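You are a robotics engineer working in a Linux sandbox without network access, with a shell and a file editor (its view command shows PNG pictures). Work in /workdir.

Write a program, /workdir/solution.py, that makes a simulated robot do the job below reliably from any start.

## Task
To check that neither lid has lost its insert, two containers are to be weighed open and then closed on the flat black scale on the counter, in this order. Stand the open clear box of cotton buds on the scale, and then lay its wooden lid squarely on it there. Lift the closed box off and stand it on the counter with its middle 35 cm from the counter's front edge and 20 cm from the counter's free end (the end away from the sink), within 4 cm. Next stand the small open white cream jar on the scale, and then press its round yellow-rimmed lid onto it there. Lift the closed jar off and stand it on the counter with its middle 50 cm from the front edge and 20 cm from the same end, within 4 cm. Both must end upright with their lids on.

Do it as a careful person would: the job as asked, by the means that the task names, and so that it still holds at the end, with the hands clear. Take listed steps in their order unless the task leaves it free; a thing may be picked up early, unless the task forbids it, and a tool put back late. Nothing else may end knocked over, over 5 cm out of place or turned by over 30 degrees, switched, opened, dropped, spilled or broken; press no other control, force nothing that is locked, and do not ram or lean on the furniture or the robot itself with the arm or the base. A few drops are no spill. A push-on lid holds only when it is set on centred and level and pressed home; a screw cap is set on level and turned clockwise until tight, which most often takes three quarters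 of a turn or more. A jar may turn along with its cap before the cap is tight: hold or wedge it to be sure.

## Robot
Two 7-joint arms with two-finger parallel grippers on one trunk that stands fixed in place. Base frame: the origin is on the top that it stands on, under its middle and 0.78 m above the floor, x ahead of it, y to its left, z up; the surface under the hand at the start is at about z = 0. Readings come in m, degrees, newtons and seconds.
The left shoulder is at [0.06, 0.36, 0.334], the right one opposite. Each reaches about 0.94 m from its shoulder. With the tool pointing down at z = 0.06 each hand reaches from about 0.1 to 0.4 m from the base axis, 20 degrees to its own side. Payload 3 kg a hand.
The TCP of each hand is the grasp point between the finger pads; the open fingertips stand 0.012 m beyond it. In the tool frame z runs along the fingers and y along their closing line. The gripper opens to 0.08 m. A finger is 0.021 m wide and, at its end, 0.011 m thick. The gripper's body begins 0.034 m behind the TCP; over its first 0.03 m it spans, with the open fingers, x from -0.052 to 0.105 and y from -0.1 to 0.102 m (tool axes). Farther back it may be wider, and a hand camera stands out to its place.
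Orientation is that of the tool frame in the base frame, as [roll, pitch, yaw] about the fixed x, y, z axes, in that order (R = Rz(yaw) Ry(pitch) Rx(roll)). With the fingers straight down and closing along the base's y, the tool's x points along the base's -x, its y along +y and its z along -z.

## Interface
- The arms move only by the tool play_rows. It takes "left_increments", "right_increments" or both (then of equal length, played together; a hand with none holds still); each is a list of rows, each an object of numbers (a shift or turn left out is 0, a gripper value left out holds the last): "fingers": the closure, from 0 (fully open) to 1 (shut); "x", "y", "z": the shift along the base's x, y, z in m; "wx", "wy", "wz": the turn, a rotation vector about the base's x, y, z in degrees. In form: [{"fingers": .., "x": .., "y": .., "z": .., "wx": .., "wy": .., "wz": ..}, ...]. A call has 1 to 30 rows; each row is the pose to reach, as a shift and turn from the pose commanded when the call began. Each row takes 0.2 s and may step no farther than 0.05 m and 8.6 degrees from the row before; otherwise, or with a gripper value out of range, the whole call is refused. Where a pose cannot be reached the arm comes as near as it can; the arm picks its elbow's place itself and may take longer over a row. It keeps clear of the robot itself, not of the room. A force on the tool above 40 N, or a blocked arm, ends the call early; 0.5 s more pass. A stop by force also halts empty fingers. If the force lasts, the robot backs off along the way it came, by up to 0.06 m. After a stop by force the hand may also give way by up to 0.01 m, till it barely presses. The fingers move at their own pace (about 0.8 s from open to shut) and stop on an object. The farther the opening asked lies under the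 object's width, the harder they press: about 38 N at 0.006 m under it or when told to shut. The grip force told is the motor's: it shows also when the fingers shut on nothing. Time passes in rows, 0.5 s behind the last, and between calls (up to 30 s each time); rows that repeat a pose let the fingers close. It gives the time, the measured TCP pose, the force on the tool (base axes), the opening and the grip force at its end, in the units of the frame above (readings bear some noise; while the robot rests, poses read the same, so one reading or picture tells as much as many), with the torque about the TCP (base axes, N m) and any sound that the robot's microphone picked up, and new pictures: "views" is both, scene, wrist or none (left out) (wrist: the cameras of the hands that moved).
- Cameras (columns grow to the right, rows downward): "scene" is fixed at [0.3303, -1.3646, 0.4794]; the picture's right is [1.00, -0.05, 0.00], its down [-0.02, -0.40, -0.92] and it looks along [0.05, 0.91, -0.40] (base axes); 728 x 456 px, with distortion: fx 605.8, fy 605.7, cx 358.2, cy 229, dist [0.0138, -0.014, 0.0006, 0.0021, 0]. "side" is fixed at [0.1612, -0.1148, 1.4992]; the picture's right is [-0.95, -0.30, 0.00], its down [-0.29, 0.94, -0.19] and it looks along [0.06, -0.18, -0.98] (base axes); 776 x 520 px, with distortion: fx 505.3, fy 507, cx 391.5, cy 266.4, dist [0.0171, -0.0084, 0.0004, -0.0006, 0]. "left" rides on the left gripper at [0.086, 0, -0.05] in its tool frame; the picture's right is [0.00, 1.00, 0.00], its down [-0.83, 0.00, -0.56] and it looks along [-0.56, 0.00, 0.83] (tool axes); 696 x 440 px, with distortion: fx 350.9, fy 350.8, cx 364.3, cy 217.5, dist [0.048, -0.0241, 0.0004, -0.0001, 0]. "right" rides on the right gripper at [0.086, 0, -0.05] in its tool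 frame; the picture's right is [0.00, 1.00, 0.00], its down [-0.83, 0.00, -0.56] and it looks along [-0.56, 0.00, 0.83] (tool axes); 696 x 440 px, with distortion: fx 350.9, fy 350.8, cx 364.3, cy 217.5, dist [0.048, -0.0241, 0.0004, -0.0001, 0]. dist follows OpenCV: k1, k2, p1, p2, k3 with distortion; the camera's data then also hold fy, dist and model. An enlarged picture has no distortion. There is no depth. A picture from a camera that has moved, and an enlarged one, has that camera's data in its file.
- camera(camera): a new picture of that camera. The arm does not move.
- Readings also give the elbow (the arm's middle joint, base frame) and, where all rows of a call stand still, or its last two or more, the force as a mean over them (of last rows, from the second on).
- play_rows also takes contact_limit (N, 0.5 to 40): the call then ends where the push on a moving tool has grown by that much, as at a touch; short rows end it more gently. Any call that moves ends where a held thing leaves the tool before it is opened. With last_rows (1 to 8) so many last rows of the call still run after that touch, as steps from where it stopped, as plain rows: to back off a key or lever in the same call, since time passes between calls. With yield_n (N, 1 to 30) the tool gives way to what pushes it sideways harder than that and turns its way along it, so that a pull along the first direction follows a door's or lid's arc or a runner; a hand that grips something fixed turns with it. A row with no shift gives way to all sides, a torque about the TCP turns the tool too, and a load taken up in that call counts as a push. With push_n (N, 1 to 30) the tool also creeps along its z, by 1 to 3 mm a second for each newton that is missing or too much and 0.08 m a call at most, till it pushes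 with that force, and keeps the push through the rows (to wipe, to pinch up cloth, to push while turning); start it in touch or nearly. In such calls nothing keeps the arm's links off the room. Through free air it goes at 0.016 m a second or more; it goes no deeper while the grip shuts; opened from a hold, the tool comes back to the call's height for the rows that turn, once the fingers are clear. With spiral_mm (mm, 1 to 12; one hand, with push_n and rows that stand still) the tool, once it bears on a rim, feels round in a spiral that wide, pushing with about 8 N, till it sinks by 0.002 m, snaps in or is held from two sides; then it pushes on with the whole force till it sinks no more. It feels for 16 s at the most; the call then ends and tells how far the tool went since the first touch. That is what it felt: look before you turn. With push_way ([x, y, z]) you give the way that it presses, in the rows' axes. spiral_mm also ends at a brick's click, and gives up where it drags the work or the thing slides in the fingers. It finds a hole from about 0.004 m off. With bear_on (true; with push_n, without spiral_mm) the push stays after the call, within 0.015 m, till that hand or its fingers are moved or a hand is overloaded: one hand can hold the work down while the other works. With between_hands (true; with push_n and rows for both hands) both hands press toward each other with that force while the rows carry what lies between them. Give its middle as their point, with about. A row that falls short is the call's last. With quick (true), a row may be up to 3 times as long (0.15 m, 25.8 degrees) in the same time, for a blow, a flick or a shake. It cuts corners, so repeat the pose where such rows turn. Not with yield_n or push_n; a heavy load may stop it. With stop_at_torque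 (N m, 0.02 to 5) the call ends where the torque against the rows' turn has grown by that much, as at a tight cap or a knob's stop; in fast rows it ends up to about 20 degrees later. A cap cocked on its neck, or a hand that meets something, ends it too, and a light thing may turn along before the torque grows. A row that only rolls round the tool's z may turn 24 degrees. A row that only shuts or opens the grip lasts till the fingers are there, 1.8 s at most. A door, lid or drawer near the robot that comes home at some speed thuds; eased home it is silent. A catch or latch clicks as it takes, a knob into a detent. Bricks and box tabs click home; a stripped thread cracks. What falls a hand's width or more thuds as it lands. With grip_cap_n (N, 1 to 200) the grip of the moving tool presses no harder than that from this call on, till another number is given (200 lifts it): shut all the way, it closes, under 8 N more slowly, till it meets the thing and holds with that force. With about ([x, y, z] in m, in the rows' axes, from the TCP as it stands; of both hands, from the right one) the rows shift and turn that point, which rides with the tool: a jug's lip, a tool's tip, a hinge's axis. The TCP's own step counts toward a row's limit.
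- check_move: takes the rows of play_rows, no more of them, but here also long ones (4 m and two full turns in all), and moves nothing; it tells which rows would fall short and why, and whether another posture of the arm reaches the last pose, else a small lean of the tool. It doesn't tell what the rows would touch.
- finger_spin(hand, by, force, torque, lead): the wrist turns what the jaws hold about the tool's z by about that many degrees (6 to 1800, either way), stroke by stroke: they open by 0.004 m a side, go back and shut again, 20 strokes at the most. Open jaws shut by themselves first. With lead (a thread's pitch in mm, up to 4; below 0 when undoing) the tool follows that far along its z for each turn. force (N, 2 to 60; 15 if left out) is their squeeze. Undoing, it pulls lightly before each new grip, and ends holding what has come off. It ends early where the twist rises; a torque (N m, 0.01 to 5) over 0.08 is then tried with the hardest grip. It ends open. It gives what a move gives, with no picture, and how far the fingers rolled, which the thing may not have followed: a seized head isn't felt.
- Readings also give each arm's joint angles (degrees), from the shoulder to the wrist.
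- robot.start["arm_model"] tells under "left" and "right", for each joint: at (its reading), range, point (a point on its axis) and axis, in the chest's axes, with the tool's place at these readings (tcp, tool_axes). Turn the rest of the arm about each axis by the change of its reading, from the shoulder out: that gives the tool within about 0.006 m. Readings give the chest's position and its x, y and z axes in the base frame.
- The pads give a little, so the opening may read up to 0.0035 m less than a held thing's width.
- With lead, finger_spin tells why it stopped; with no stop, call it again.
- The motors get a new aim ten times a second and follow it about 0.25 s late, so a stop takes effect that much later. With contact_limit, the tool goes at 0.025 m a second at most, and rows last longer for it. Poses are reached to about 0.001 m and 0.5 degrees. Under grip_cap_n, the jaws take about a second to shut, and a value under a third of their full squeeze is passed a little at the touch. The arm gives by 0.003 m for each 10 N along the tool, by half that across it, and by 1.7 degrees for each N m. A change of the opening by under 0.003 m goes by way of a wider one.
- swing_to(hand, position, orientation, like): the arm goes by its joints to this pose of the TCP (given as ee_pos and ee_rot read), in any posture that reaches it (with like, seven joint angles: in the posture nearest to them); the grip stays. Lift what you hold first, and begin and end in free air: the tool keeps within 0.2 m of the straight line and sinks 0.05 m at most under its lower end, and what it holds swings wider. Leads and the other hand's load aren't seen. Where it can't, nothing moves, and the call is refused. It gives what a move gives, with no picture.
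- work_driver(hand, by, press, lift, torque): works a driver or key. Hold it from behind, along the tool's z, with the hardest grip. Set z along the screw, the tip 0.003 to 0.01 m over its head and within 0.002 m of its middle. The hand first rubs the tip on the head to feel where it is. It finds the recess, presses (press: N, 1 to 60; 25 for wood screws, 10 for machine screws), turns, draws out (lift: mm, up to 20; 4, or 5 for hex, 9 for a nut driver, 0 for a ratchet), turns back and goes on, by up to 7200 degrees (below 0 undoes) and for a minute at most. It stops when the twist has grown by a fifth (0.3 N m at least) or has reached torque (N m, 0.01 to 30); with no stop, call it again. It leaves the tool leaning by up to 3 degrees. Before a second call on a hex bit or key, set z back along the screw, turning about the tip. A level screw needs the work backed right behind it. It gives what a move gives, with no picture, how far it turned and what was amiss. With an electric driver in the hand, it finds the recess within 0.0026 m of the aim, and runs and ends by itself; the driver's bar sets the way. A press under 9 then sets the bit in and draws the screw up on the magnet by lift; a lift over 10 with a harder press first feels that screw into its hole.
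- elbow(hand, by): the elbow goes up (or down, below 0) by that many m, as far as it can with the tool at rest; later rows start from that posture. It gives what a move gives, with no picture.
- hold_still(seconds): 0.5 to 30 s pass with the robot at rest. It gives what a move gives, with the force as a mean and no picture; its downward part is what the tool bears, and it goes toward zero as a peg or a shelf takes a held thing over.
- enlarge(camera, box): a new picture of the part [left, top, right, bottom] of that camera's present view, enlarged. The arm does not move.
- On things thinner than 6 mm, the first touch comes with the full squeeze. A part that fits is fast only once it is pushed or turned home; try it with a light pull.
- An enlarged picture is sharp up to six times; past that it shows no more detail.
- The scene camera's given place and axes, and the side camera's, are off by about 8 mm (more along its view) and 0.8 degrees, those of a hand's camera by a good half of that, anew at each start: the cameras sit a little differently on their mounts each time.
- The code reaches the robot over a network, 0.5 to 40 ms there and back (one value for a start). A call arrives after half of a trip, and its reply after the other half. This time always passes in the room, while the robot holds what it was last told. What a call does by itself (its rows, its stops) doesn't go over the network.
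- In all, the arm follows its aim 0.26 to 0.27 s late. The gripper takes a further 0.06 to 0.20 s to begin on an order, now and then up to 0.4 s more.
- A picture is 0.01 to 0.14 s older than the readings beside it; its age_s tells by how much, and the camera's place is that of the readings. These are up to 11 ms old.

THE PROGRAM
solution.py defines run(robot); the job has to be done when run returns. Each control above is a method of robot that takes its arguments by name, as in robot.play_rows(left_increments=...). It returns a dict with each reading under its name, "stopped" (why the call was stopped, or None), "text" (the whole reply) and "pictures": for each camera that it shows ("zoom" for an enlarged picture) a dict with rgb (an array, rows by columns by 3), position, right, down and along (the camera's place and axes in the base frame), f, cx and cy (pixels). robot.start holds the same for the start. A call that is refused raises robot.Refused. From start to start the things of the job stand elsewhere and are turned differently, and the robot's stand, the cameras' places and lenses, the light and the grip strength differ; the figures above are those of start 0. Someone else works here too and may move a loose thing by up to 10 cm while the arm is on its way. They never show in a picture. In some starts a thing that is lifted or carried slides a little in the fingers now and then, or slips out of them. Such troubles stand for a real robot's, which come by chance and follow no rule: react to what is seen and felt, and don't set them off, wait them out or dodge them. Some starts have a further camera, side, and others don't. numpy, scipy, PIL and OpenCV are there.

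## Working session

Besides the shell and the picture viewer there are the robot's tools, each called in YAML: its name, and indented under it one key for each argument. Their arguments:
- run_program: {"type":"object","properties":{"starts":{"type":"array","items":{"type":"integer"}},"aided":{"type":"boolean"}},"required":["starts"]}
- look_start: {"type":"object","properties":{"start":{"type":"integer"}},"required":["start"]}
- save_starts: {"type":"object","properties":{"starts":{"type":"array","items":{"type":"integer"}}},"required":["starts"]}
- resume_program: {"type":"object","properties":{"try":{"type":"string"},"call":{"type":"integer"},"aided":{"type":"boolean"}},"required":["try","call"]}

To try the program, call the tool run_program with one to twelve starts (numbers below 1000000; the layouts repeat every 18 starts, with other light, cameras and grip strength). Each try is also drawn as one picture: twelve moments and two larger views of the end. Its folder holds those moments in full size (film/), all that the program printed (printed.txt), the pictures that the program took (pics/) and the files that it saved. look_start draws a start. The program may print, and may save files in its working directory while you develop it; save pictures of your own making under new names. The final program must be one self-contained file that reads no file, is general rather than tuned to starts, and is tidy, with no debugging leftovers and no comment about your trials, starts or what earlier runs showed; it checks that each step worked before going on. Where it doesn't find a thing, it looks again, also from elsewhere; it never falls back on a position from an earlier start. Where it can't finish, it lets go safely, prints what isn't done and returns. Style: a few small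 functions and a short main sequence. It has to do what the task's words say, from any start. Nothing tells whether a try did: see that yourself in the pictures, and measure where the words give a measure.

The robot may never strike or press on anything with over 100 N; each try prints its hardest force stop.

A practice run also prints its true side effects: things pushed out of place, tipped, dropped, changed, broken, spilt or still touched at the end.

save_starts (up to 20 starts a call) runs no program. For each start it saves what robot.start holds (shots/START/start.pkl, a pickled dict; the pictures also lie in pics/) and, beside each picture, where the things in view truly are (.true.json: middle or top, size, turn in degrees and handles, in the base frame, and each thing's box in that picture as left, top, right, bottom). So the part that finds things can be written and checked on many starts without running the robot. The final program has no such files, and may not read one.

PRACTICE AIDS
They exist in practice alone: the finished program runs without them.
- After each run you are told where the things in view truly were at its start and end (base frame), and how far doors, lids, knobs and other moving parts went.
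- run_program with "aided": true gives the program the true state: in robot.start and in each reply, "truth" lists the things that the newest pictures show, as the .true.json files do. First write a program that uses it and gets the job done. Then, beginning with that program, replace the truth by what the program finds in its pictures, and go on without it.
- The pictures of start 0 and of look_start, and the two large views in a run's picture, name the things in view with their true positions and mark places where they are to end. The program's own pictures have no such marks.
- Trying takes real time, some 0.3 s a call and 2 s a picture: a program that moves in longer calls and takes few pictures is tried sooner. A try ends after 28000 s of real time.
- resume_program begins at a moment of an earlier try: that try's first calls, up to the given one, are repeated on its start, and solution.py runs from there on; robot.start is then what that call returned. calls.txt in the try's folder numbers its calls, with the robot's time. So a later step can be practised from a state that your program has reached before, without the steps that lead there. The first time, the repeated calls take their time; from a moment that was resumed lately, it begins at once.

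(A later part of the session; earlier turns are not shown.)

run_program:
  starts: [165,162,161,155,157,163,150,158,183,179,151,156]

```text
start 165: the program ran to its end; ended at 325 s after 165 calls; force stops 0; side effects: none; picture: runs/035_start165/film.png
truly, at the start (base frame, m): cotton bud box middle [0.475, -0.49, 0.02], turned 0.0 degrees; bathroom scale pan top [0.27, -0.672, 0.024], turned 0.0 degrees; cotton bud box lid middle [0.631, -0.677, 0.006], turned 164.0 degrees; body butter jar middle [0.111, -0.226, 0.025], turned -30.0 degrees; tilting mirror glass middle [0.6, -0.07, 0.19], turned to 0.0 degrees (shut 0.0, open 40.0); soap pump middle [0.414, -0.18, 0.165], slid to -0.0 (shut 0.0, open 0.016); soap pump collar middle [0.43, -0.18, 0.076], turned 0.0 degrees; soap dispenser middle [0.43, -0.18, 0.068], turned 0.0 degrees; stand mirror middle [0.6, -0.07, 0.097], turned 0.0 degrees; lid middle [0.61, -0.39, 0.202], turned -90.0 degrees; hair dryer middle [0.368, 0.137, 0.033], turned -180.0 degrees; hair dryer switch middle [0.414, 0.138, 0.052], slid to -0.0 (shut 0.0, open 0.012); plastic cup middle [0.28, -0.065, 0.05], turned -90.0 degrees; cotton bud middle [0.473, -0.487, 0.006], turned 0.0 degrees; cotton bud middle [0.473, -0.47, 0.006], turned 0.0 degrees; cotton bud middle [0.475, -0.481, 0.006], turned 0.0 degrees
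truly, at the end (base frame, m): cotton bud box middle [0.28, -0.949, 0.02], turned 34.0 degrees; bathroom scale pan top [0.27, -0.672, 0.024], turned 0.0 degrees; cotton bud box lid middle [0.28, -0.948, 0.042], turned -145.0 degrees; bathroom counter top [0.32, -0.315, 0.0], turned 0.0 degrees; body butter jar middle [0.427, -0.952, 0.025], turned -87.0 degrees; hair dryer plug middle [0.51, 0.508, 0.17], turned 0.0 degrees; soap pump middle [0.414, -0.18, 0.165], slid to -0.0 (shut 0.0, open 0.016); lid middle [0.61, -0.39, 0.202], turned -90.0 degrees; worn brush head middle [0.6, 0.27, 0.202], turned 0.0 degrees; soap pump collar middle [0.43, -0.18, 0.076], turned 0.0 degrees; toothbrush charger plug middle [0.63, 0.508, 0.17], turned 0.0 degrees
truly, parts that move: tilting mirror glass turns from 0 (shut) to 40 (open) degrees: 0 at the start, 0 to 0 on the way, 0 at the end; soap pump slides from 0 (shut) to 16 (open) mm: -0 at the start, -0 to -0 on the way, -0 at the end; hair dryer switch slides from 0 (shut) to 12 (open) mm: -0 at the start, -0 to -0 on the way, -0 at the end; conditioner bottle flip lid turns from 0 (shut) to 150 (open) degrees: -0 at the start, -0 to -0 on the way, -0 at the end; left upper drawer slides from 0 (shut) to 410 (open) mm: 0 at the start, 0 to 0 on the way, 0 at the end; right upper drawer slides from 0 (shut) to 410 (open) mm: 0 at the start, 0 to 0 on the way, 0 at the end
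Both containers were weighed open and closed, and stand shut at their places.

start 162: the program ran to its end; ended at 447 s after 233 calls; force stops 0; side effects: none; picture: runs/035_start162/film.png
truly, at the start (base frame, m): cotton bud box middle [0.472, -0.376, 0.02], turned -174.0 degrees; bathroom scale pan top [0.27, -0.572, 0.024], turned 0.0 degrees; cotton bud box lid middle [0.625, -0.608, 0.006], turned -57.0 degrees; bathroom counter top [0.32, -0.215, 0.0], turned 0.0 degrees; body butter jar middle [0.138, -0.136, 0.025], turned 95.0 degrees; tilting mirror glass middle [0.6, 0.03, 0.19], turned to 0.0 degrees (shut 0.0, open 40.0); lid middle [0.61, -0.29, 0.202], turned -90.0 degrees; toothpaste tube middle [0.63, -0.15, 0.083], turned -90.0 degrees; soap pump middle [0.414, -0.08, 0.165], slid to -0.0 (shut 0.0, open 0.016); soap pump collar middle [0.43, -0.08, 0.076], turned 0.0 degrees; mouthwash bottle middle [0.61, -0.29, 0.107], turned -90.0 degrees; tumbler middle [0.5, -0.2, 0.046], turned -90.0 degrees; soap dispenser middle [0.43, -0.08, 0.068], turned 0.0 degrees; stand mirror middle [0.6, 0.03, 0.097], turned 0.0 degrees; cotton bud middle [0.474, -0.402, 0.006], turned -175.0 degrees; cotton bud middle [0.476, -0.396, 0.006], turned -175.0 degrees
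truly, at the end (base frame, m): cotton bud box middle [0.283, -0.845, 0.02], turned -135.0 degrees; bathroom scale pan top [0.27, -0.572, 0.024], turned 0.0 degrees; cotton bud box lid middle [0.285, -0.844, 0.042], turned 45.0 degrees; bathroom counter top [0.32, -0.215, 0.0], turned 0.0 degrees; body butter jar middle [0.433, -0.845, 0.025], turned 92.0 degrees; ceiling light switch middle [0.51, 0.609, 0.427], turned to 7.0 degrees (shut -7.0, open 7.0); mirror light switch middle [0.56, 0.609, 0.427], turned to 7.0 degrees (shut -7.0, open 7.0); fan switch middle [0.61, 0.609, 0.427], turned to -7.0 degrees (shut -7.0, open 7.0); worn brush head middle [0.6, 0.37, 0.202], turned 0.0 degrees; lid middle [0.61, -0.29, 0.202], turned -90.0 degrees; hair dryer plug middle [0.51, 0.608, 0.17], turned 0.0 degrees; soap pump middle [0.414, -0.08, 0.165], slid to -0.0 (shut 0.0, open 0.016); toothbrush button middle [0.586, 0.37, 0.117], slid to -0.0 (shut 0.0, open 0.002)
truly, parts that move: tilting mirror glass turns from 0 (shut) to 40 (open) degrees: 0 at the start, 0 to 0 on the way, 0 at the end; soap pump slides from 0 (shut) to 16 (open) mm: -0 at the start, -0 to -0 on the way, -0 at the end; mirror light switch turns from -7 (shut) to 7 (open) degrees: 7 at the start, 7 to 7 on the way, 7 at the end; fan switch turns from -7 (shut) to 7 (open) degrees: -7 at the start, -7 to -7 on the way, -7 at the end; toothbrush button slides from 0 (shut) to 2 (open) mm: -0 at the start, -0 to -0 on the way, -0 at the end; conditioner bottle flip lid turns from 0 (shut) to 150 (open) degrees: -0 at the start, -0 to -0 on the way, -0 at the end; left upper drawer slides from 0 (shut) to 410 (open) mm: 0 at the start, 0 to 0 on the way, 0 at the end; right upper drawer slides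 from 0 (shut) to 410 (open) mm: 0 at the start, 0 to 0 on the way, 0 at the end
Looking again: the right hand lost what it held.
Both containers were weighed open and closed, and stand shut at their places.

start 161: the program ran to its end; ended at 931 s after 573 calls; force stops 0; side effects: none; picture: runs/035_start161/film.png
truly, at the start (base frame, m): cotton bud box middle [0.475, 0.11, 0.02], turned 0.0 degrees; bathroom scale pan top [0.27, -0.072, 0.024], turned 0.0 degrees; cotton bud box lid middle [0.609, -0.008, 0.006], turned -148.0 degrees; bathroom counter top [0.32, 0.285, 0.0], turned 0.0 degrees; body butter jar middle [0.018, 0.173, 0.025], turned -144.0 degrees; lid middle [0.61, 0.21, 0.202], turned -90.0 degrees; conditioner bottle flip lid middle [0.61, -0.26, 0.2], turned to -0.0 degrees (shut 0.0, open 150.0); conditioner bottle middle [0.61, -0.26, 0.097], turned -90.0 degrees; mouthwash bottle middle [0.61, 0.21, 0.107], turned -90.0 degrees; lid middle [0.51, -0.16, 0.005], turned 0.0 degrees; toothpaste tube middle [0.63, 0.35, 0.083], turned -90.0 degrees; tumbler middle [0.5, 0.3, 0.046], turned -90.0 degrees; cotton bud middle [0.475, 0.136, 0.006], turned 0.0 degrees; cotton bud middle [0.477, 0.124, 0.006], turned 0.0 degrees; cotton bud middle [0.473, 0.13, 0.006], turned 0.0 degrees; cotton bud middle [0.475, 0.119, 0.006], turned 0.0 degrees
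truly, at the end (base frame, m): cotton bud box middle [0.278, -0.336, 0.02], turned -63.0 degrees; bathroom scale pan top [0.27, -0.072, 0.024], turned 0.0 degrees; cotton bud box lid middle [0.279, -0.335, 0.044], turned 120.0 degrees; bathroom counter top [0.32, 0.285, 0.0], turned 0.0 degrees; body butter jar middle [0.433, -0.347, 0.025], turned -145.0 degrees; soap pump middle [0.414, 0.42, 0.165], slid to -0.0 (shut 0.0, open 0.016); soap pump collar middle [0.43, 0.42, 0.076], turned 0.0 degrees; conditioner bottle flip lid middle [0.61, -0.26, 0.2], turned to -0.0 degrees (shut 0.0, open 150.0); tilting mirror glass middle [0.6, 0.53, 0.19], turned to 0.0 degrees (shut 0.0, open 40.0); lid middle [0.61, 0.21, 0.202], turned -90.0 degrees; soap dispenser middle [0.43, 0.42, 0.068], turned 0.0 degrees; lid middle [0.433, -0.347, 0.048], turned -1.0 degrees
truly, parts that move: conditioner bottle flip lid turns from 0 (shut) to 150 (open) degrees: -0 at the start, -0 to -0 on the way, -0 at the end; soap pump slides from 0 (shut) to 16 (open) mm: -0 at the start, -0 to -0 on the way, -0 at the end; tilting mirror glass turns from 0 (shut) to 40 (open) degrees: 0 at the start, 0 to 0 on the way, 0 at the end; right upper drawer slides from 0 (shut) to 410 (open) mm: 0 at the start, 0 to 0 on the way, 0 at the end
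Looking again: the left hand lost what it held.
Looking again: the left hand lost what it held.
Looking again: the box or its lid is not found.
Both containers were weighed open and closed, and stand shut at their places.

start 155: the program ran to its end; ended at 504 s after 665 calls; force stops 0; side effects: none; picture: runs/035_start155/film.png
truly, at the start (base frame, m): cotton bud box middle [0.468, 0.125, 0.02], turned 24.0 degrees; bathroom scale pan top [0.27, -0.072, 0.024], turned 0.0 degrees; cotton bud box lid middle [0.491, -0.031, 0.006], turned -152.0 degrees; bathroom counter top [0.32, 0.285, 0.0], turned 0.0 degrees; body butter jar middle [0.024, 0.136, 0.025], turned -99.0 degrees; lid middle [0.61, 0.21, 0.202], turned -90.0 degrees; conditioner bottle flip lid middle [0.61, -0.26, 0.2], turned to -0.0 degrees (shut 0.0, open 150.0); mouthwash bottle middle [0.61, 0.21, 0.107], turned -90.0 degrees; conditioner bottle middle [0.61, -0.26, 0.097], turned -90.0 degrees; toothpaste tube middle [0.63, 0.35, 0.083], turned -90.0 degrees; lid middle [0.51, -0.16, 0.005], turned 0.0 degrees; tumbler middle [0.5, 0.3, 0.046], turned -90.0 degrees; succulent middle [0.635, -0.46, 0.053], turned -90.0 degrees; soap pump middle [0.414, 0.42, 0.165], slid to -0.0 (shut 0.0, open 0.016); tilting mirror glass middle [0.6, 0.53, 0.19], turned to 0.0 degrees (shut 0.0, open 40.0); soap pump collar middle [0.43, 0.42, 0.076], turned 0.0 degrees
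truly, at the end (base frame, m): cotton bud box middle [0.286, -0.351, 0.02], turned -30.0 degrees; bathroom scale pan top [0.27, -0.072, 0.024], turned 0.0 degrees; cotton bud box lid middle [0.285, -0.349, 0.042], turned 150.0 degrees; bathroom counter top [0.32, 0.285, 0.0], turned 0.0 degrees; body butter jar middle [0.437, -0.349, 0.025], turned -104.0 degrees; soap pump middle [0.414, 0.42, 0.165], slid to -0.0 (shut 0.0, open 0.016); soap pump collar middle [0.43, 0.42, 0.076], turned 0.0 degrees; conditioner bottle flip lid middle [0.61, -0.26, 0.2], turned to -0.0 degrees (shut 0.0, open 150.0); tilting mirror glass middle [0.6, 0.53, 0.19], turned to 0.0 degrees (shut 0.0, open 40.0); lid middle [0.61, 0.21, 0.202], turned -90.0 degrees; soap dispenser middle [0.43, 0.42, 0.068], turned 0.0 degrees; lid middle [0.437, -0.349, 0.048], turned 0.0 degrees
truly, parts that move: conditioner bottle flip lid turns from 0 (shut) to 150 (open) degrees: -0 at the start, -0 to -0 on the way, -0 at the end; soap pump slides from 0 (shut) to 16 (open) mm: -0 at the start, -0 to -0 on the way, -0 at the end; tilting mirror glass turns from 0 (shut) to 40 (open) degrees: 0 at the start, 0 to 0 on the way, 0 at the end
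Looking again: the jar is not in the fingers.
Both containers were weighed open and closed, and stand shut at their places.

start 157: the program ran to its end; ended at 452 s after 902 calls; force stops 0; side effects: none; picture: runs/035_start157/film.png
truly, at the start (base frame, m): cotton bud box middle [0.494, 0.19, 0.02], turned -153.0 degrees; bathroom scale pan top [0.27, 0.028, 0.024], turned 0.0 degrees; cotton bud box lid middle [0.489, 0.067, 0.006], turned 14.0 degrees; body butter jar middle [-0.014, 0.14, 0.025], turned -138.0 degrees; lid middle [0.61, 0.31, 0.202], turned -90.0 degrees; conditioner bottle flip lid middle [0.61, -0.16, 0.2], turned to -0.0 degrees (shut 0.0, open 150.0); mouthwash bottle middle [0.61, 0.31, 0.107], turned -90.0 degrees; conditioner bottle middle [0.61, -0.16, 0.097], turned -90.0 degrees; cotton bud middle [0.505, 0.173, 0.006], turned -154.0 degrees; cotton bud middle [0.506, 0.167, 0.006], turned -154.0 degrees; cotton bud middle [0.497, 0.188, 0.006], turned -153.0 degrees; cotton bud middle [0.498, 0.182, 0.006], turned -153.0 degrees; cotton bud middle [0.499, 0.176, 0.006], turned -153.0 degrees; cotton bud middle [0.491, 0.192, 0.006], turned -154.0 degrees; cotton bud middle [0.49, 0.198, 0.006], turned -154.0 degrees; cotton bud middle [0.489, 0.204, 0.006], turned -153.0 degrees
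truly, at the end (base frame, m): cotton bud box middle [0.283, -0.252, 0.02], turned 135.0 degrees; bathroom scale pan top [0.27, 0.028, 0.024], turned 0.0 degrees; cotton bud box lid middle [0.282, -0.251, 0.042], turned -45.0 degrees; bathroom counter top [0.32, 0.385, 0.0], turned 0.0 degrees; body butter jar middle [0.432, -0.252, 0.025], turned -137.0 degrees; soap pump middle [0.414, 0.52, 0.165], slid to -0.0 (shut 0.0, open 0.016); soap pump collar middle [0.43, 0.52, 0.076], turned 0.0 degrees; lid middle [0.61, 0.31, 0.202], turned -90.0 degrees
truly, parts that move: conditioner bottle flip lid turns from 0 (shut) to 150 (open) degrees: -0 at the start, -0 to -0 on the way, -0 at the end; soap pump slides from 0 (shut) to 16 (open) mm: -0 at the start, -0 to -0 on the way, -0 at the end; tilting mirror glass turns from 0 (shut) to 40 (open) degrees: 0 at the start, 0 to 0 on the way, 0 at the end; right upper drawer slides from 0 (shut) to 410 (open) mm: 0 at the start, 0 to 0 on the way, 0 at the end; right lower drawer slides from 0 (shut) to 410 (open) mm: 0 at the start, 0 to 0 on the way, 0 at the end
Both containers were weighed open and closed, and stand shut at their places.

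start 163: the program ran to its end; ended at 375 s after 262 calls; force stops 0; side effects: none; picture: runs/035_start163/film.png
truly, at the start (base frame, m): cotton bud box middle [0.426, 0.226, 0.02], turned -157.0 degrees; bathroom scale pan top [0.27, 0.028, 0.024], turned 0.0 degrees; cotton bud box lid middle [0.5, 0.092, 0.006], turned -108.0 degrees; bathroom counter top [0.32, 0.385, 0.0], turned 0.0 degrees; body butter jar middle [0.017, 0.18, 0.025], turned -167.0 degrees; lid middle [0.61, 0.31, 0.202], turned -90.0 degrees; conditioner bottle flip lid middle [0.61, -0.16, 0.2], turned to -0.0 degrees (shut 0.0, open 150.0); mouthwash bottle middle [0.61, 0.31, 0.107], turned -90.0 degrees; conditioner bottle middle [0.61, -0.16, 0.097], turned -90.0 degrees; tumbler middle [0.5, 0.4, 0.046], turned -90.0 degrees; soap pump middle [0.414, 0.52, 0.165], slid to -0.0 (shut 0.0, open 0.016); toothpaste tube middle [0.63, 0.45, 0.083], turned -90.0 degrees; soap pump collar middle [0.43, 0.52, 0.076], turned 0.0 degrees; cotton bud middle [0.422, 0.24, 0.006], turned -157.0 degrees; cotton bud middle [0.429, 0.224, 0.006], turned -157.0 degrees; cotton bud middle [0.423, 0.234, 0.006], turned -157.0 degrees
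truly, at the end (base frame, m): cotton bud box middle [0.288, -0.253, 0.02], turned 135.0 degrees; bathroom scale pan top [0.27, 0.028, 0.024], turned 0.0 degrees; cotton bud box lid middle [0.287, -0.253, 0.042], turned -45.0 degrees; bathroom counter top [0.32, 0.385, 0.0], turned 0.0 degrees; body butter jar middle [0.436, -0.253, 0.025], turned 104.0 degrees; soap pump middle [0.414, 0.52, 0.165], slid to -0.0 (shut 0.0, open 0.016); lid middle [0.61, 0.31, 0.202], turned -90.0 degrees; soap pump collar middle [0.43, 0.52, 0.076], turned 0.0 degrees
truly, parts that move: conditioner bottle flip lid turns from 0 (shut) to 150 (open) degrees: -0 at the start, -0 to -0 on the way, -0 at the end; soap pump slides from 0 (shut) to 16 (open) mm: -0 at the start, -0 to -0 on the way, -0 at the end; tilting mirror glass turns from 0 (shut) to 40 (open) degrees: 0 at the start, 0 to 0 on the way, 0 at the end; right upper drawer slides from 0 (shut) to 410 (open) mm: 0 at the start, 0 to 0 on the way, 0 at the end
Both containers were weighed open and closed, and stand shut at their places.

start 150: the program ran to its end; ended at 331 s after 179 calls; force stops 0; side effects: none; picture: runs/035_start150/film.png
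truly, at the start (base frame, m): cotton bud box middle [0.493, -0.383, 0.02], turned -21.0 degrees; bathroom scale pan top [0.27, -0.572, 0.024], turned 0.0 degrees; cotton bud box lid middle [0.483, -0.549, 0.006], turned -90.0 degrees; bathroom counter top [0.32, -0.215, 0.0], turned 0.0 degrees; body butter jar middle [0.054, -0.15, 0.025], turned 120.0 degrees; tilting mirror glass middle [0.6, 0.03, 0.19], turned to 0.0 degrees (shut 0.0, open 40.0); soap pump middle [0.414, -0.08, 0.165], slid to -0.0 (shut 0.0, open 0.016); lid middle [0.61, -0.29, 0.202], turned -90.0 degrees; soap pump collar middle [0.43, -0.08, 0.076], turned 0.0 degrees; cotton bud middle [0.483, -0.407, 0.006], turned -21.0 degrees; cotton bud middle [0.487, -0.403, 0.006], turned -21.0 degrees; cotton bud middle [0.486, -0.396, 0.006], turned -21.0 degrees; cotton bud middle [0.49, -0.391, 0.006], turned -22.0 degrees; cotton bud middle [0.494, -0.386, 0.006], turned -22.0 degrees; cotton bud middle [0.492, -0.38, 0.006], turned -21.0 degrees; cotton bud middle [0.496, -0.375, 0.006], turned -21.0 degrees
truly, at the end (base frame, m): cotton bud box middle [0.29, -0.855, 0.02], turned 44.0 degrees; bathroom scale pan top [0.27, -0.572, 0.024], turned 0.0 degrees; cotton bud box lid middle [0.291, -0.853, 0.042], turned -135.0 degrees; bathroom counter top [0.32, -0.215, 0.0], turned 0.0 degrees; body butter jar middle [0.442, -0.853, 0.025], turned 45.0 degrees; mirror light switch middle [0.56, 0.609, 0.427], turned to 7.0 degrees (shut -7.0, open 7.0); fan switch middle [0.61, 0.609, 0.427], turned to -7.0 degrees (shut -7.0, open 7.0); worn brush head middle [0.6, 0.37, 0.202], turned 0.0 degrees; lid middle [0.61, -0.29, 0.202], turned -90.0 degrees; hair dryer plug middle [0.51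, 0.608, 0.17], turned 0.0 degrees; soap pump middle [0.414, -0.08, 0.165], slid to -0.0 (shut 0.0, open 0.016); toothbrush button middle [0.586, 0.37, 0.117], slid to -0.0 (shut 0.0, open 0.002)
truly, parts that move: tilting mirror glass turns from 0 (shut) to 40 (open) degrees: 0 at the start, 0 to 0 on the way, 0 at the end; soap pump slides from 0 (shut) to 16 (open) mm: -0 at the start, -0 to -0 on the way, -0 at the end; conditioner bottle flip lid turns from 0 (shut) to 150 (open) degrees: -0 at the start, -0 to -0 on the way, -0 at the end; mirror light switch turns from -7 (shut) to 7 (open) degrees: 7 at the start, 7 to 7 on the way, 7 at the end; fan switch turns from -7 (shut) to 7 (open) degrees: -7 at the start, -7 to -7 on the way, -7 at the end; toothbrush button slides from 0 (shut) to 2 (open) mm: -0 at the start, -0 to -0 on the way, -0 at the end; right upper drawer slides from 0 (shut) to 410 (open) mm: 0 at the start, 0 to 0 on the way, 0 at the end; left upper drawer slides from 0 (shut) to 410 (open) mm: 0 at the start, 0 to 0 on the way, 0 at the end
Both containers were weighed open and closed, and stand shut at their places.

start 158: the program ran to its end; ended at 454 s after 265 calls; force stops 0; side effects: none; picture: runs/035_start158/film.png
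truly, at the start (base frame, m): cotton bud box middle [0.483, 0.092, 0.02], turned -11.0 degrees; bathroom scale pan top [0.27, -0.072, 0.024], turned 0.0 degrees; cotton bud box lid middle [0.605, -0.043, 0.006], turned 28.0 degrees; bathroom counter top [0.32, 0.285, 0.0], turned 0.0 degrees; body butter jar middle [0.0, 0.219, 0.025], turned -26.0 degrees; lid middle [0.61, 0.21, 0.202], turned -90.0 degrees; conditioner bottle flip lid middle [0.61, -0.26, 0.2], turned to -0.0 degrees (shut 0.0, open 150.0); mouthwash bottle middle [0.61, 0.21, 0.107], turned -90.0 degrees; conditioner bottle middle [0.61, -0.26, 0.097], turned -90.0 degrees; toothpaste tube middle [0.63, 0.35, 0.083], turned -90.0 degrees; succulent middle [0.635, -0.46, 0.053], turned -90.0 degrees; tumbler middle [0.5, 0.3, 0.046], turned -90.0 degrees; soap pump middle [0.414, 0.42, 0.165], slid to -0.0 (shut 0.0, open 0.016); soap pump collar middle [0.43, 0.42, 0.076], turned 0.0 degrees; tilting mirror glass middle [0.6, 0.53, 0.19], turned to 0.0 degrees (shut 0.0, open 40.0); lid middle [0.51, -0.16, 0.005], turned 0.0 degrees
truly, at the end (base frame, m): cotton bud box middle [0.284, -0.349, 0.02], turned -30.0 degrees; bathroom scale pan top [0.27, -0.072, 0.024], turned 0.0 degrees; cotton bud box lid middle [0.285, -0.349, 0.042], turned -30.0 degrees; bathroom counter top [0.32, 0.285, 0.0], turned 0.0 degrees; body butter jar middle [0.433, -0.35, 0.025], turned -19.0 degrees; soap pump middle [0.414, 0.42, 0.165], slid to -0.0 (shut 0.0, open 0.016); soap pump collar middle [0.43, 0.42, 0.076], turned 0.0 degrees; conditioner bottle flip lid middle [0.61, -0.26, 0.2], turned to -0.0 degrees (shut 0.0, open 150.0); tilting mirror glass middle [0.6, 0.53, 0.19], turned to 0.0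 degrees (shut 0.0, open 40.0); lid middle [0.61, 0.21, 0.202], turned -90.0 degrees; soap dispenser middle [0.43, 0.42, 0.068], turned 0.0 degrees; lid middle [0.433, -0.35, 0.048], turned 0.0 degrees
truly, parts that move: conditioner bottle flip lid turns from 0 (shut) to 150 (open) degrees: -0 at the start, -0 to -0 on the way, -0 at the end; soap pump slides from 0 (shut) to 16 (open) mm: -0 at the start, -0 to -0 on the way, -0 at the end; tilting mirror glass turns from 0 (shut) to 40 (open) degrees: 0 at the start, 0 to 0 on the way, 0 at the end
Looking again: the left hand lost what it held.
Both containers were weighed open and closed, and stand shut at their places.

start 183: the program ran to its end; ended at 326 s after 173 calls; force stops 0; side effects: none; picture: runs/035_start183/film.png
truly, at the start (base frame, m): cotton bud box middle [0.475, -0.49, 0.02], turned 0.0 degrees; bathroom scale pan top [0.27, -0.672, 0.024], turned 0.0 degrees; cotton bud box lid middle [0.631, -0.677, 0.006], turned 164.0 degrees; bathroom counter top [0.32, -0.315, 0.0], turned 0.0 degrees; body butter jar middle [0.111, -0.226, 0.025], turned -30.0 degrees; tilting mirror glass middle [0.6, -0.07, 0.19], turned to 0.0 degrees (shut 0.0, open 40.0); lid middle [0.61, -0.39, 0.202], turned -90.0 degrees; cotton bud middle [0.475, -0.516, 0.006], turned 0.0 degrees; cotton bud middle [0.473, -0.504, 0.006], turned 0.0 degrees; cotton bud middle [0.477, -0.51, 0.006], turned 0.0 degrees; cotton bud middle [0.475, -0.499, 0.006], turned 0.0 degrees; cotton bud middle [0.477, -0.493, 0.006], turned 0.0 degrees; cotton bud middle [0.473, -0.487, 0.006], turned 0.0 degrees; cotton bud middle [0.475, -0.481, 0.006], turned 0.0 degrees; cotton bud middle [0.477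, -0.476, 0.006], turned 0.0 degrees; cotton bud middle [0.473, -0.47, 0.006], turned 0.0 degrees
truly, at the end (base frame, m): cotton bud box middle [0.284, -0.957, 0.02], turned 30.0 degrees; bathroom scale pan top [0.27, -0.672, 0.024], turned 0.0 degrees; cotton bud box lid middle [0.286, -0.958, 0.042], turned -150.0 degrees; bathroom counter top [0.32, -0.315, 0.0], turned 0.0 degrees; body butter jar middle [0.434, -0.958, 0.025], turned -74.0 degrees; hair dryer plug middle [0.51, 0.508, 0.17], turned 0.0 degrees; soap pump middle [0.414, -0.18, 0.165], slid to -0.0 (shut 0.0, open 0.016); lid middle [0.61, -0.39, 0.202], turned -90.0 degrees; worn brush head middle [0.6, 0.27, 0.202], turned 0.0 degrees; soap pump collar middle [0.43, -0.18, 0.076], turned 0.0 degrees; toothbrush charger plug middle [0.63, 0.508, 0.17], turned 0.0 degrees
truly, parts that move: tilting mirror glass turns from 0 (shut) to 40 (open) degrees: 0 at the start, 0 to 0 on the way, 0 at the end; soap pump slides from 0 (shut) to 16 (open) mm: -0 at the start, -0 to -0 on the way, -0 at the end; hair dryer switch slides from 0 (shut) to 12 (open) mm: -0 at the start, -0 to -0 on the way, -0 at the end; conditioner bottle flip lid turns from 0 (shut) to 150 (open) degrees: -0 at the start, -0 to -0 on the way, -0 at the end; left upper drawer slides from 0 (shut) to 410 (open) mm: 0 at the start, 0 to 0 on the way, 0 at the end; right upper drawer slides from 0 (shut) to 410 (open) mm: 0 at the start, 0 to 0 on the way, 0 at the end
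Both containers were weighed open and closed, and stand shut at their places.

start 179: the program ran to its end; ended at 469 s after 383 calls; force stops 0; side effects: none; picture: runs/035_start179/film.png
truly, at the start (base frame, m): cotton bud box middle [0.475, 0.11, 0.02], turned 0.0 degrees; bathroom scale pan top [0.27, -0.072, 0.024], turned 0.0 degrees; cotton bud box lid middle [0.609, -0.008, 0.006], turned -148.0 degrees; bathroom counter top [0.32, 0.285, 0.0], turned 0.0 degrees; body butter jar middle [0.018, 0.173, 0.025], turned -144.0 degrees; lid middle [0.61, 0.21, 0.202], turned -90.0 degrees; mouthwash bottle middle [0.61, 0.21, 0.107], turned -90.0 degrees; conditioner bottle flip lid middle [0.61, -0.26, 0.2], turned to -0.0 degrees (shut 0.0, open 150.0); conditioner bottle middle [0.61, -0.26, 0.097], turned -90.0 degrees; tumbler middle [0.5, 0.3, 0.046], turned -90.0 degrees; toothpaste tube middle [0.63, 0.35, 0.083], turned -90.0 degrees; cotton bud middle [0.475, 0.136, 0.006], turned 0.0 degrees; cotton bud middle [0.477, 0.124, 0.006], turned 0.0 degrees; cotton bud middle [0.473, 0.13, 0.006], turned 0.0 degrees; cotton bud middle [0.475, 0.119, 0.006], turned 0.0 degrees; cotton bud middle [0.477, 0.107, 0.006], turned 0.0 degrees
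truly, at the end (base frame, m): cotton bud box middle [0.289, -0.35, 0.02], turned -76.0 degrees; bathroom scale pan top [0.27, -0.072, 0.024], turned 0.0 degrees; cotton bud box lid middle [0.288, -0.349, 0.042], turned 105.0 degrees; bathroom counter top [0.32, 0.285, 0.0], turned 0.0 degrees; body butter jar middle [0.44, -0.35, 0.025], turned -140.0 degrees; soap pump middle [0.414, 0.42, 0.165], slid to -0.0 (shut 0.0, open 0.016); soap pump collar middle [0.43, 0.42, 0.076], turned 0.0 degrees; conditioner bottle flip lid middle [0.61, -0.26, 0.2], turned to -0.0 degrees (shut 0.0, open 150.0); tilting mirror glass middle [0.6, 0.53, 0.19], turned to 0.0 degrees (shut 0.0, open 40.0); lid middle [0.61, 0.21, 0.202], turned -90.0 degrees; soap dispenser middle [0.43, 0.42, 0.068], turned 0.0 degrees; lid middle [0.44, -0.35, 0.048], turned -1.0 degrees
truly, parts that move: conditioner bottle flip lid turns from 0 (shut) to 150 (open) degrees: -0 at the start, -0 to -0 on the way, -0 at the end; soap pump slides from 0 (shut) to 16 (open) mm: -0 at the start, -0 to -0 on the way, -0 at the end; tilting mirror glass turns from 0 (shut) to 40 (open) degrees: 0 at the start, 0 to 0 on the way, 0 at the end; right upper drawer slides from 0 (shut) to 410 (open) mm: 0 at the start, 0 to 0 on the way, 0 at the end; right lower drawer slides from 0 (shut) to 410 (open) mm: 0 at the start, 0 to 0 on the way, 0 at the end
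Looking again: the left hand lost what it held.
Both containers were weighed open and closed, and stand shut at their places.

start 151: the program ran to its end; ended at 582 s after 284 calls; force stops 0; side effects: none; picture: runs/035_start151/film.png
truly, at the start (base frame, m): cotton bud box middle [0.475, 0.21, 0.02], turned 0.0 degrees; bathroom scale pan top [0.27, 0.028, 0.024], turned 0.0 degrees; cotton bud box lid middle [0.599, 0.141, 0.006], turned -51.0 degrees; bathroom counter top [0.32, 0.385, 0.0], turned 0.0 degrees; body butter jar middle [0.174, 0.247, 0.025], turned -142.0 degrees; conditioner bottle flip lid middle [0.61, -0.16, 0.2], turned to -0.0 degrees (shut 0.0, open 150.0); lid middle [0.61, 0.31, 0.202], turned -90.0 degrees; conditioner bottle middle [0.61, -0.16, 0.097], turned -90.0 degrees; mouthwash bottle middle [0.61, 0.31, 0.107], turned -90.0 degrees; lid middle [0.51, -0.06, 0.005], turned 0.0 degrees; cotton bud middle [0.475, 0.236, 0.006], turned 0.0 degrees; tumbler middle [0.5, 0.4, 0.046], turned -90.0 degrees; cotton bud middle [0.473, 0.23, 0.006], turned 0.0 degrees; cotton bud middle [0.477, 0.224, 0.006], turned 0.0 degrees; cotton bud middle [0.475, 0.219, 0.006], turned 0.0 degrees; cotton bud middle [0.473, 0.213, 0.006], turned 0.0 degrees
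truly, at the end (base frame, m): cotton bud box middle [0.289, -0.25, 0.02], turned -30.0 degrees; bathroom scale pan top [0.27, 0.028, 0.024], turned 0.0 degrees; cotton bud box lid middle [0.288, -0.249, 0.042], turned -31.0 degrees; bathroom counter top [0.32, 0.385, 0.0], turned 0.0 degrees; body butter jar middle [0.435, -0.251, 0.025], turned -143.0 degrees; soap pump middle [0.414, 0.52, 0.165], slid to -0.0 (shut 0.0, open 0.016); lid middle [0.61, 0.31, 0.202], turned -90.0 degrees; soap pump collar middle [0.43, 0.52, 0.076], turned 0.0 degrees
truly, parts that move: conditioner bottle flip lid turns from 0 (shut) to 150 (open) degrees: -0 at the start, -0 to -0 on the way, -0 at the end; soap pump slides from 0 (shut) to 16 (open) mm: -0 at the start, -0 to -0 on the way, -0 at the end; tilting mirror glass turns from 0 (shut) to 40 (open) degrees: 0 at the start, 0 to 0 on the way, 0 at the end
Looking again: the left hand lost what it held.
Both containers were weighed open and closed, and stand shut at their places.

start 156: the program ran to its end; ended at 356 s after 223 calls; force stops 0; side effects: none; picture: runs/035_start156/film.png
truly, at the start (base frame, m): cotton bud box middle [0.458, 0.214, 0.02], turned 2.0 degrees; bathroom scale pan top [0.27, 0.028, 0.024], turned 0.0 degrees; cotton bud box lid middle [0.557, 0.047, 0.006], turned 151.0 degrees; bathroom counter top [0.32, 0.385, 0.0], turned 0.0 degrees; body butter jar middle [0.04, 0.215, 0.025], turned -102.0 degrees; conditioner bottle flip lid middle [0.61, -0.16, 0.2], turned to -0.0 degrees (shut 0.0, open 150.0); lid middle [0.61, 0.31, 0.202], turned -90.0 degrees; conditioner bottle middle [0.61, -0.16, 0.097], turned -90.0 degrees; soap pump middle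 [0.414, 0.52, 0.165], slid to -0.0 (shut 0.0, open 0.016); mouthwash bottle middle [0.61, 0.31, 0.107], turned -90.0 degrees; soap pump collar middle [0.43, 0.52, 0.076], turned 0.0 degrees; tilting mirror glass middle [0.6, 0.63, 0.19], turned to 0.0 degrees (shut 0.0, open 40.0); toothpaste tube middle [0.63, 0.45, 0.083], turned -90.0 degrees; tumbler middle [0.5, 0.4, 0.046], turned -90.0 degrees; lid middle [0.51, -0.06, 0.005], turned 0.0 degrees; soap dispenser middle [0.43, 0.52, 0.068], turned 0.0 degrees
truly, at the end (base frame, m): cotton bud box middle [0.285, -0.244, 0.02], turned -46.0 degrees; bathroom scale pan top [0.27, 0.028, 0.024], turned 0.0 degrees; cotton bud box lid middle [0.286, -0.245, 0.042], turned 134.0 degrees; bathroom counter top [0.32, 0.385, 0.0], turned 0.0 degrees; body butter jar middle [0.435, -0.249, 0.025], turned -103.0 degrees; soap pump middle [0.414, 0.52, 0.165], slid to -0.0 (shut 0.0, open 0.016); lid middle [0.61, 0.31, 0.202], turned -90.0 degrees; soap pump collar middle [0.43, 0.52, 0.076], turned 0.0 degrees
truly, parts that move: conditioner bottle flip lid turns from 0 (shut) to 150 (open) degrees: -0 at the start, -0 to -0 on the way, -0 at the end; soap pump slides from 0 (shut) to 16 (open) mm: -0 at the start, -0 to -0 on the way, -0 at the end; tilting mirror glass turns from 0 (shut) to 40 (open) degrees: 0 at the start, 0 to 0 on the way, 0 at the end; right upper drawer slides from 0 (shut) to 410 (open) mm: 0 at the start, 0 to 0 on the way, 0 at the end; right lower drawer slides from 0 (shut) to 410 (open) mm: 0 at the start, 0 to 0 on the way, 0 at the end
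Both containers were weighed open and closed, and stand shut at their places.
```

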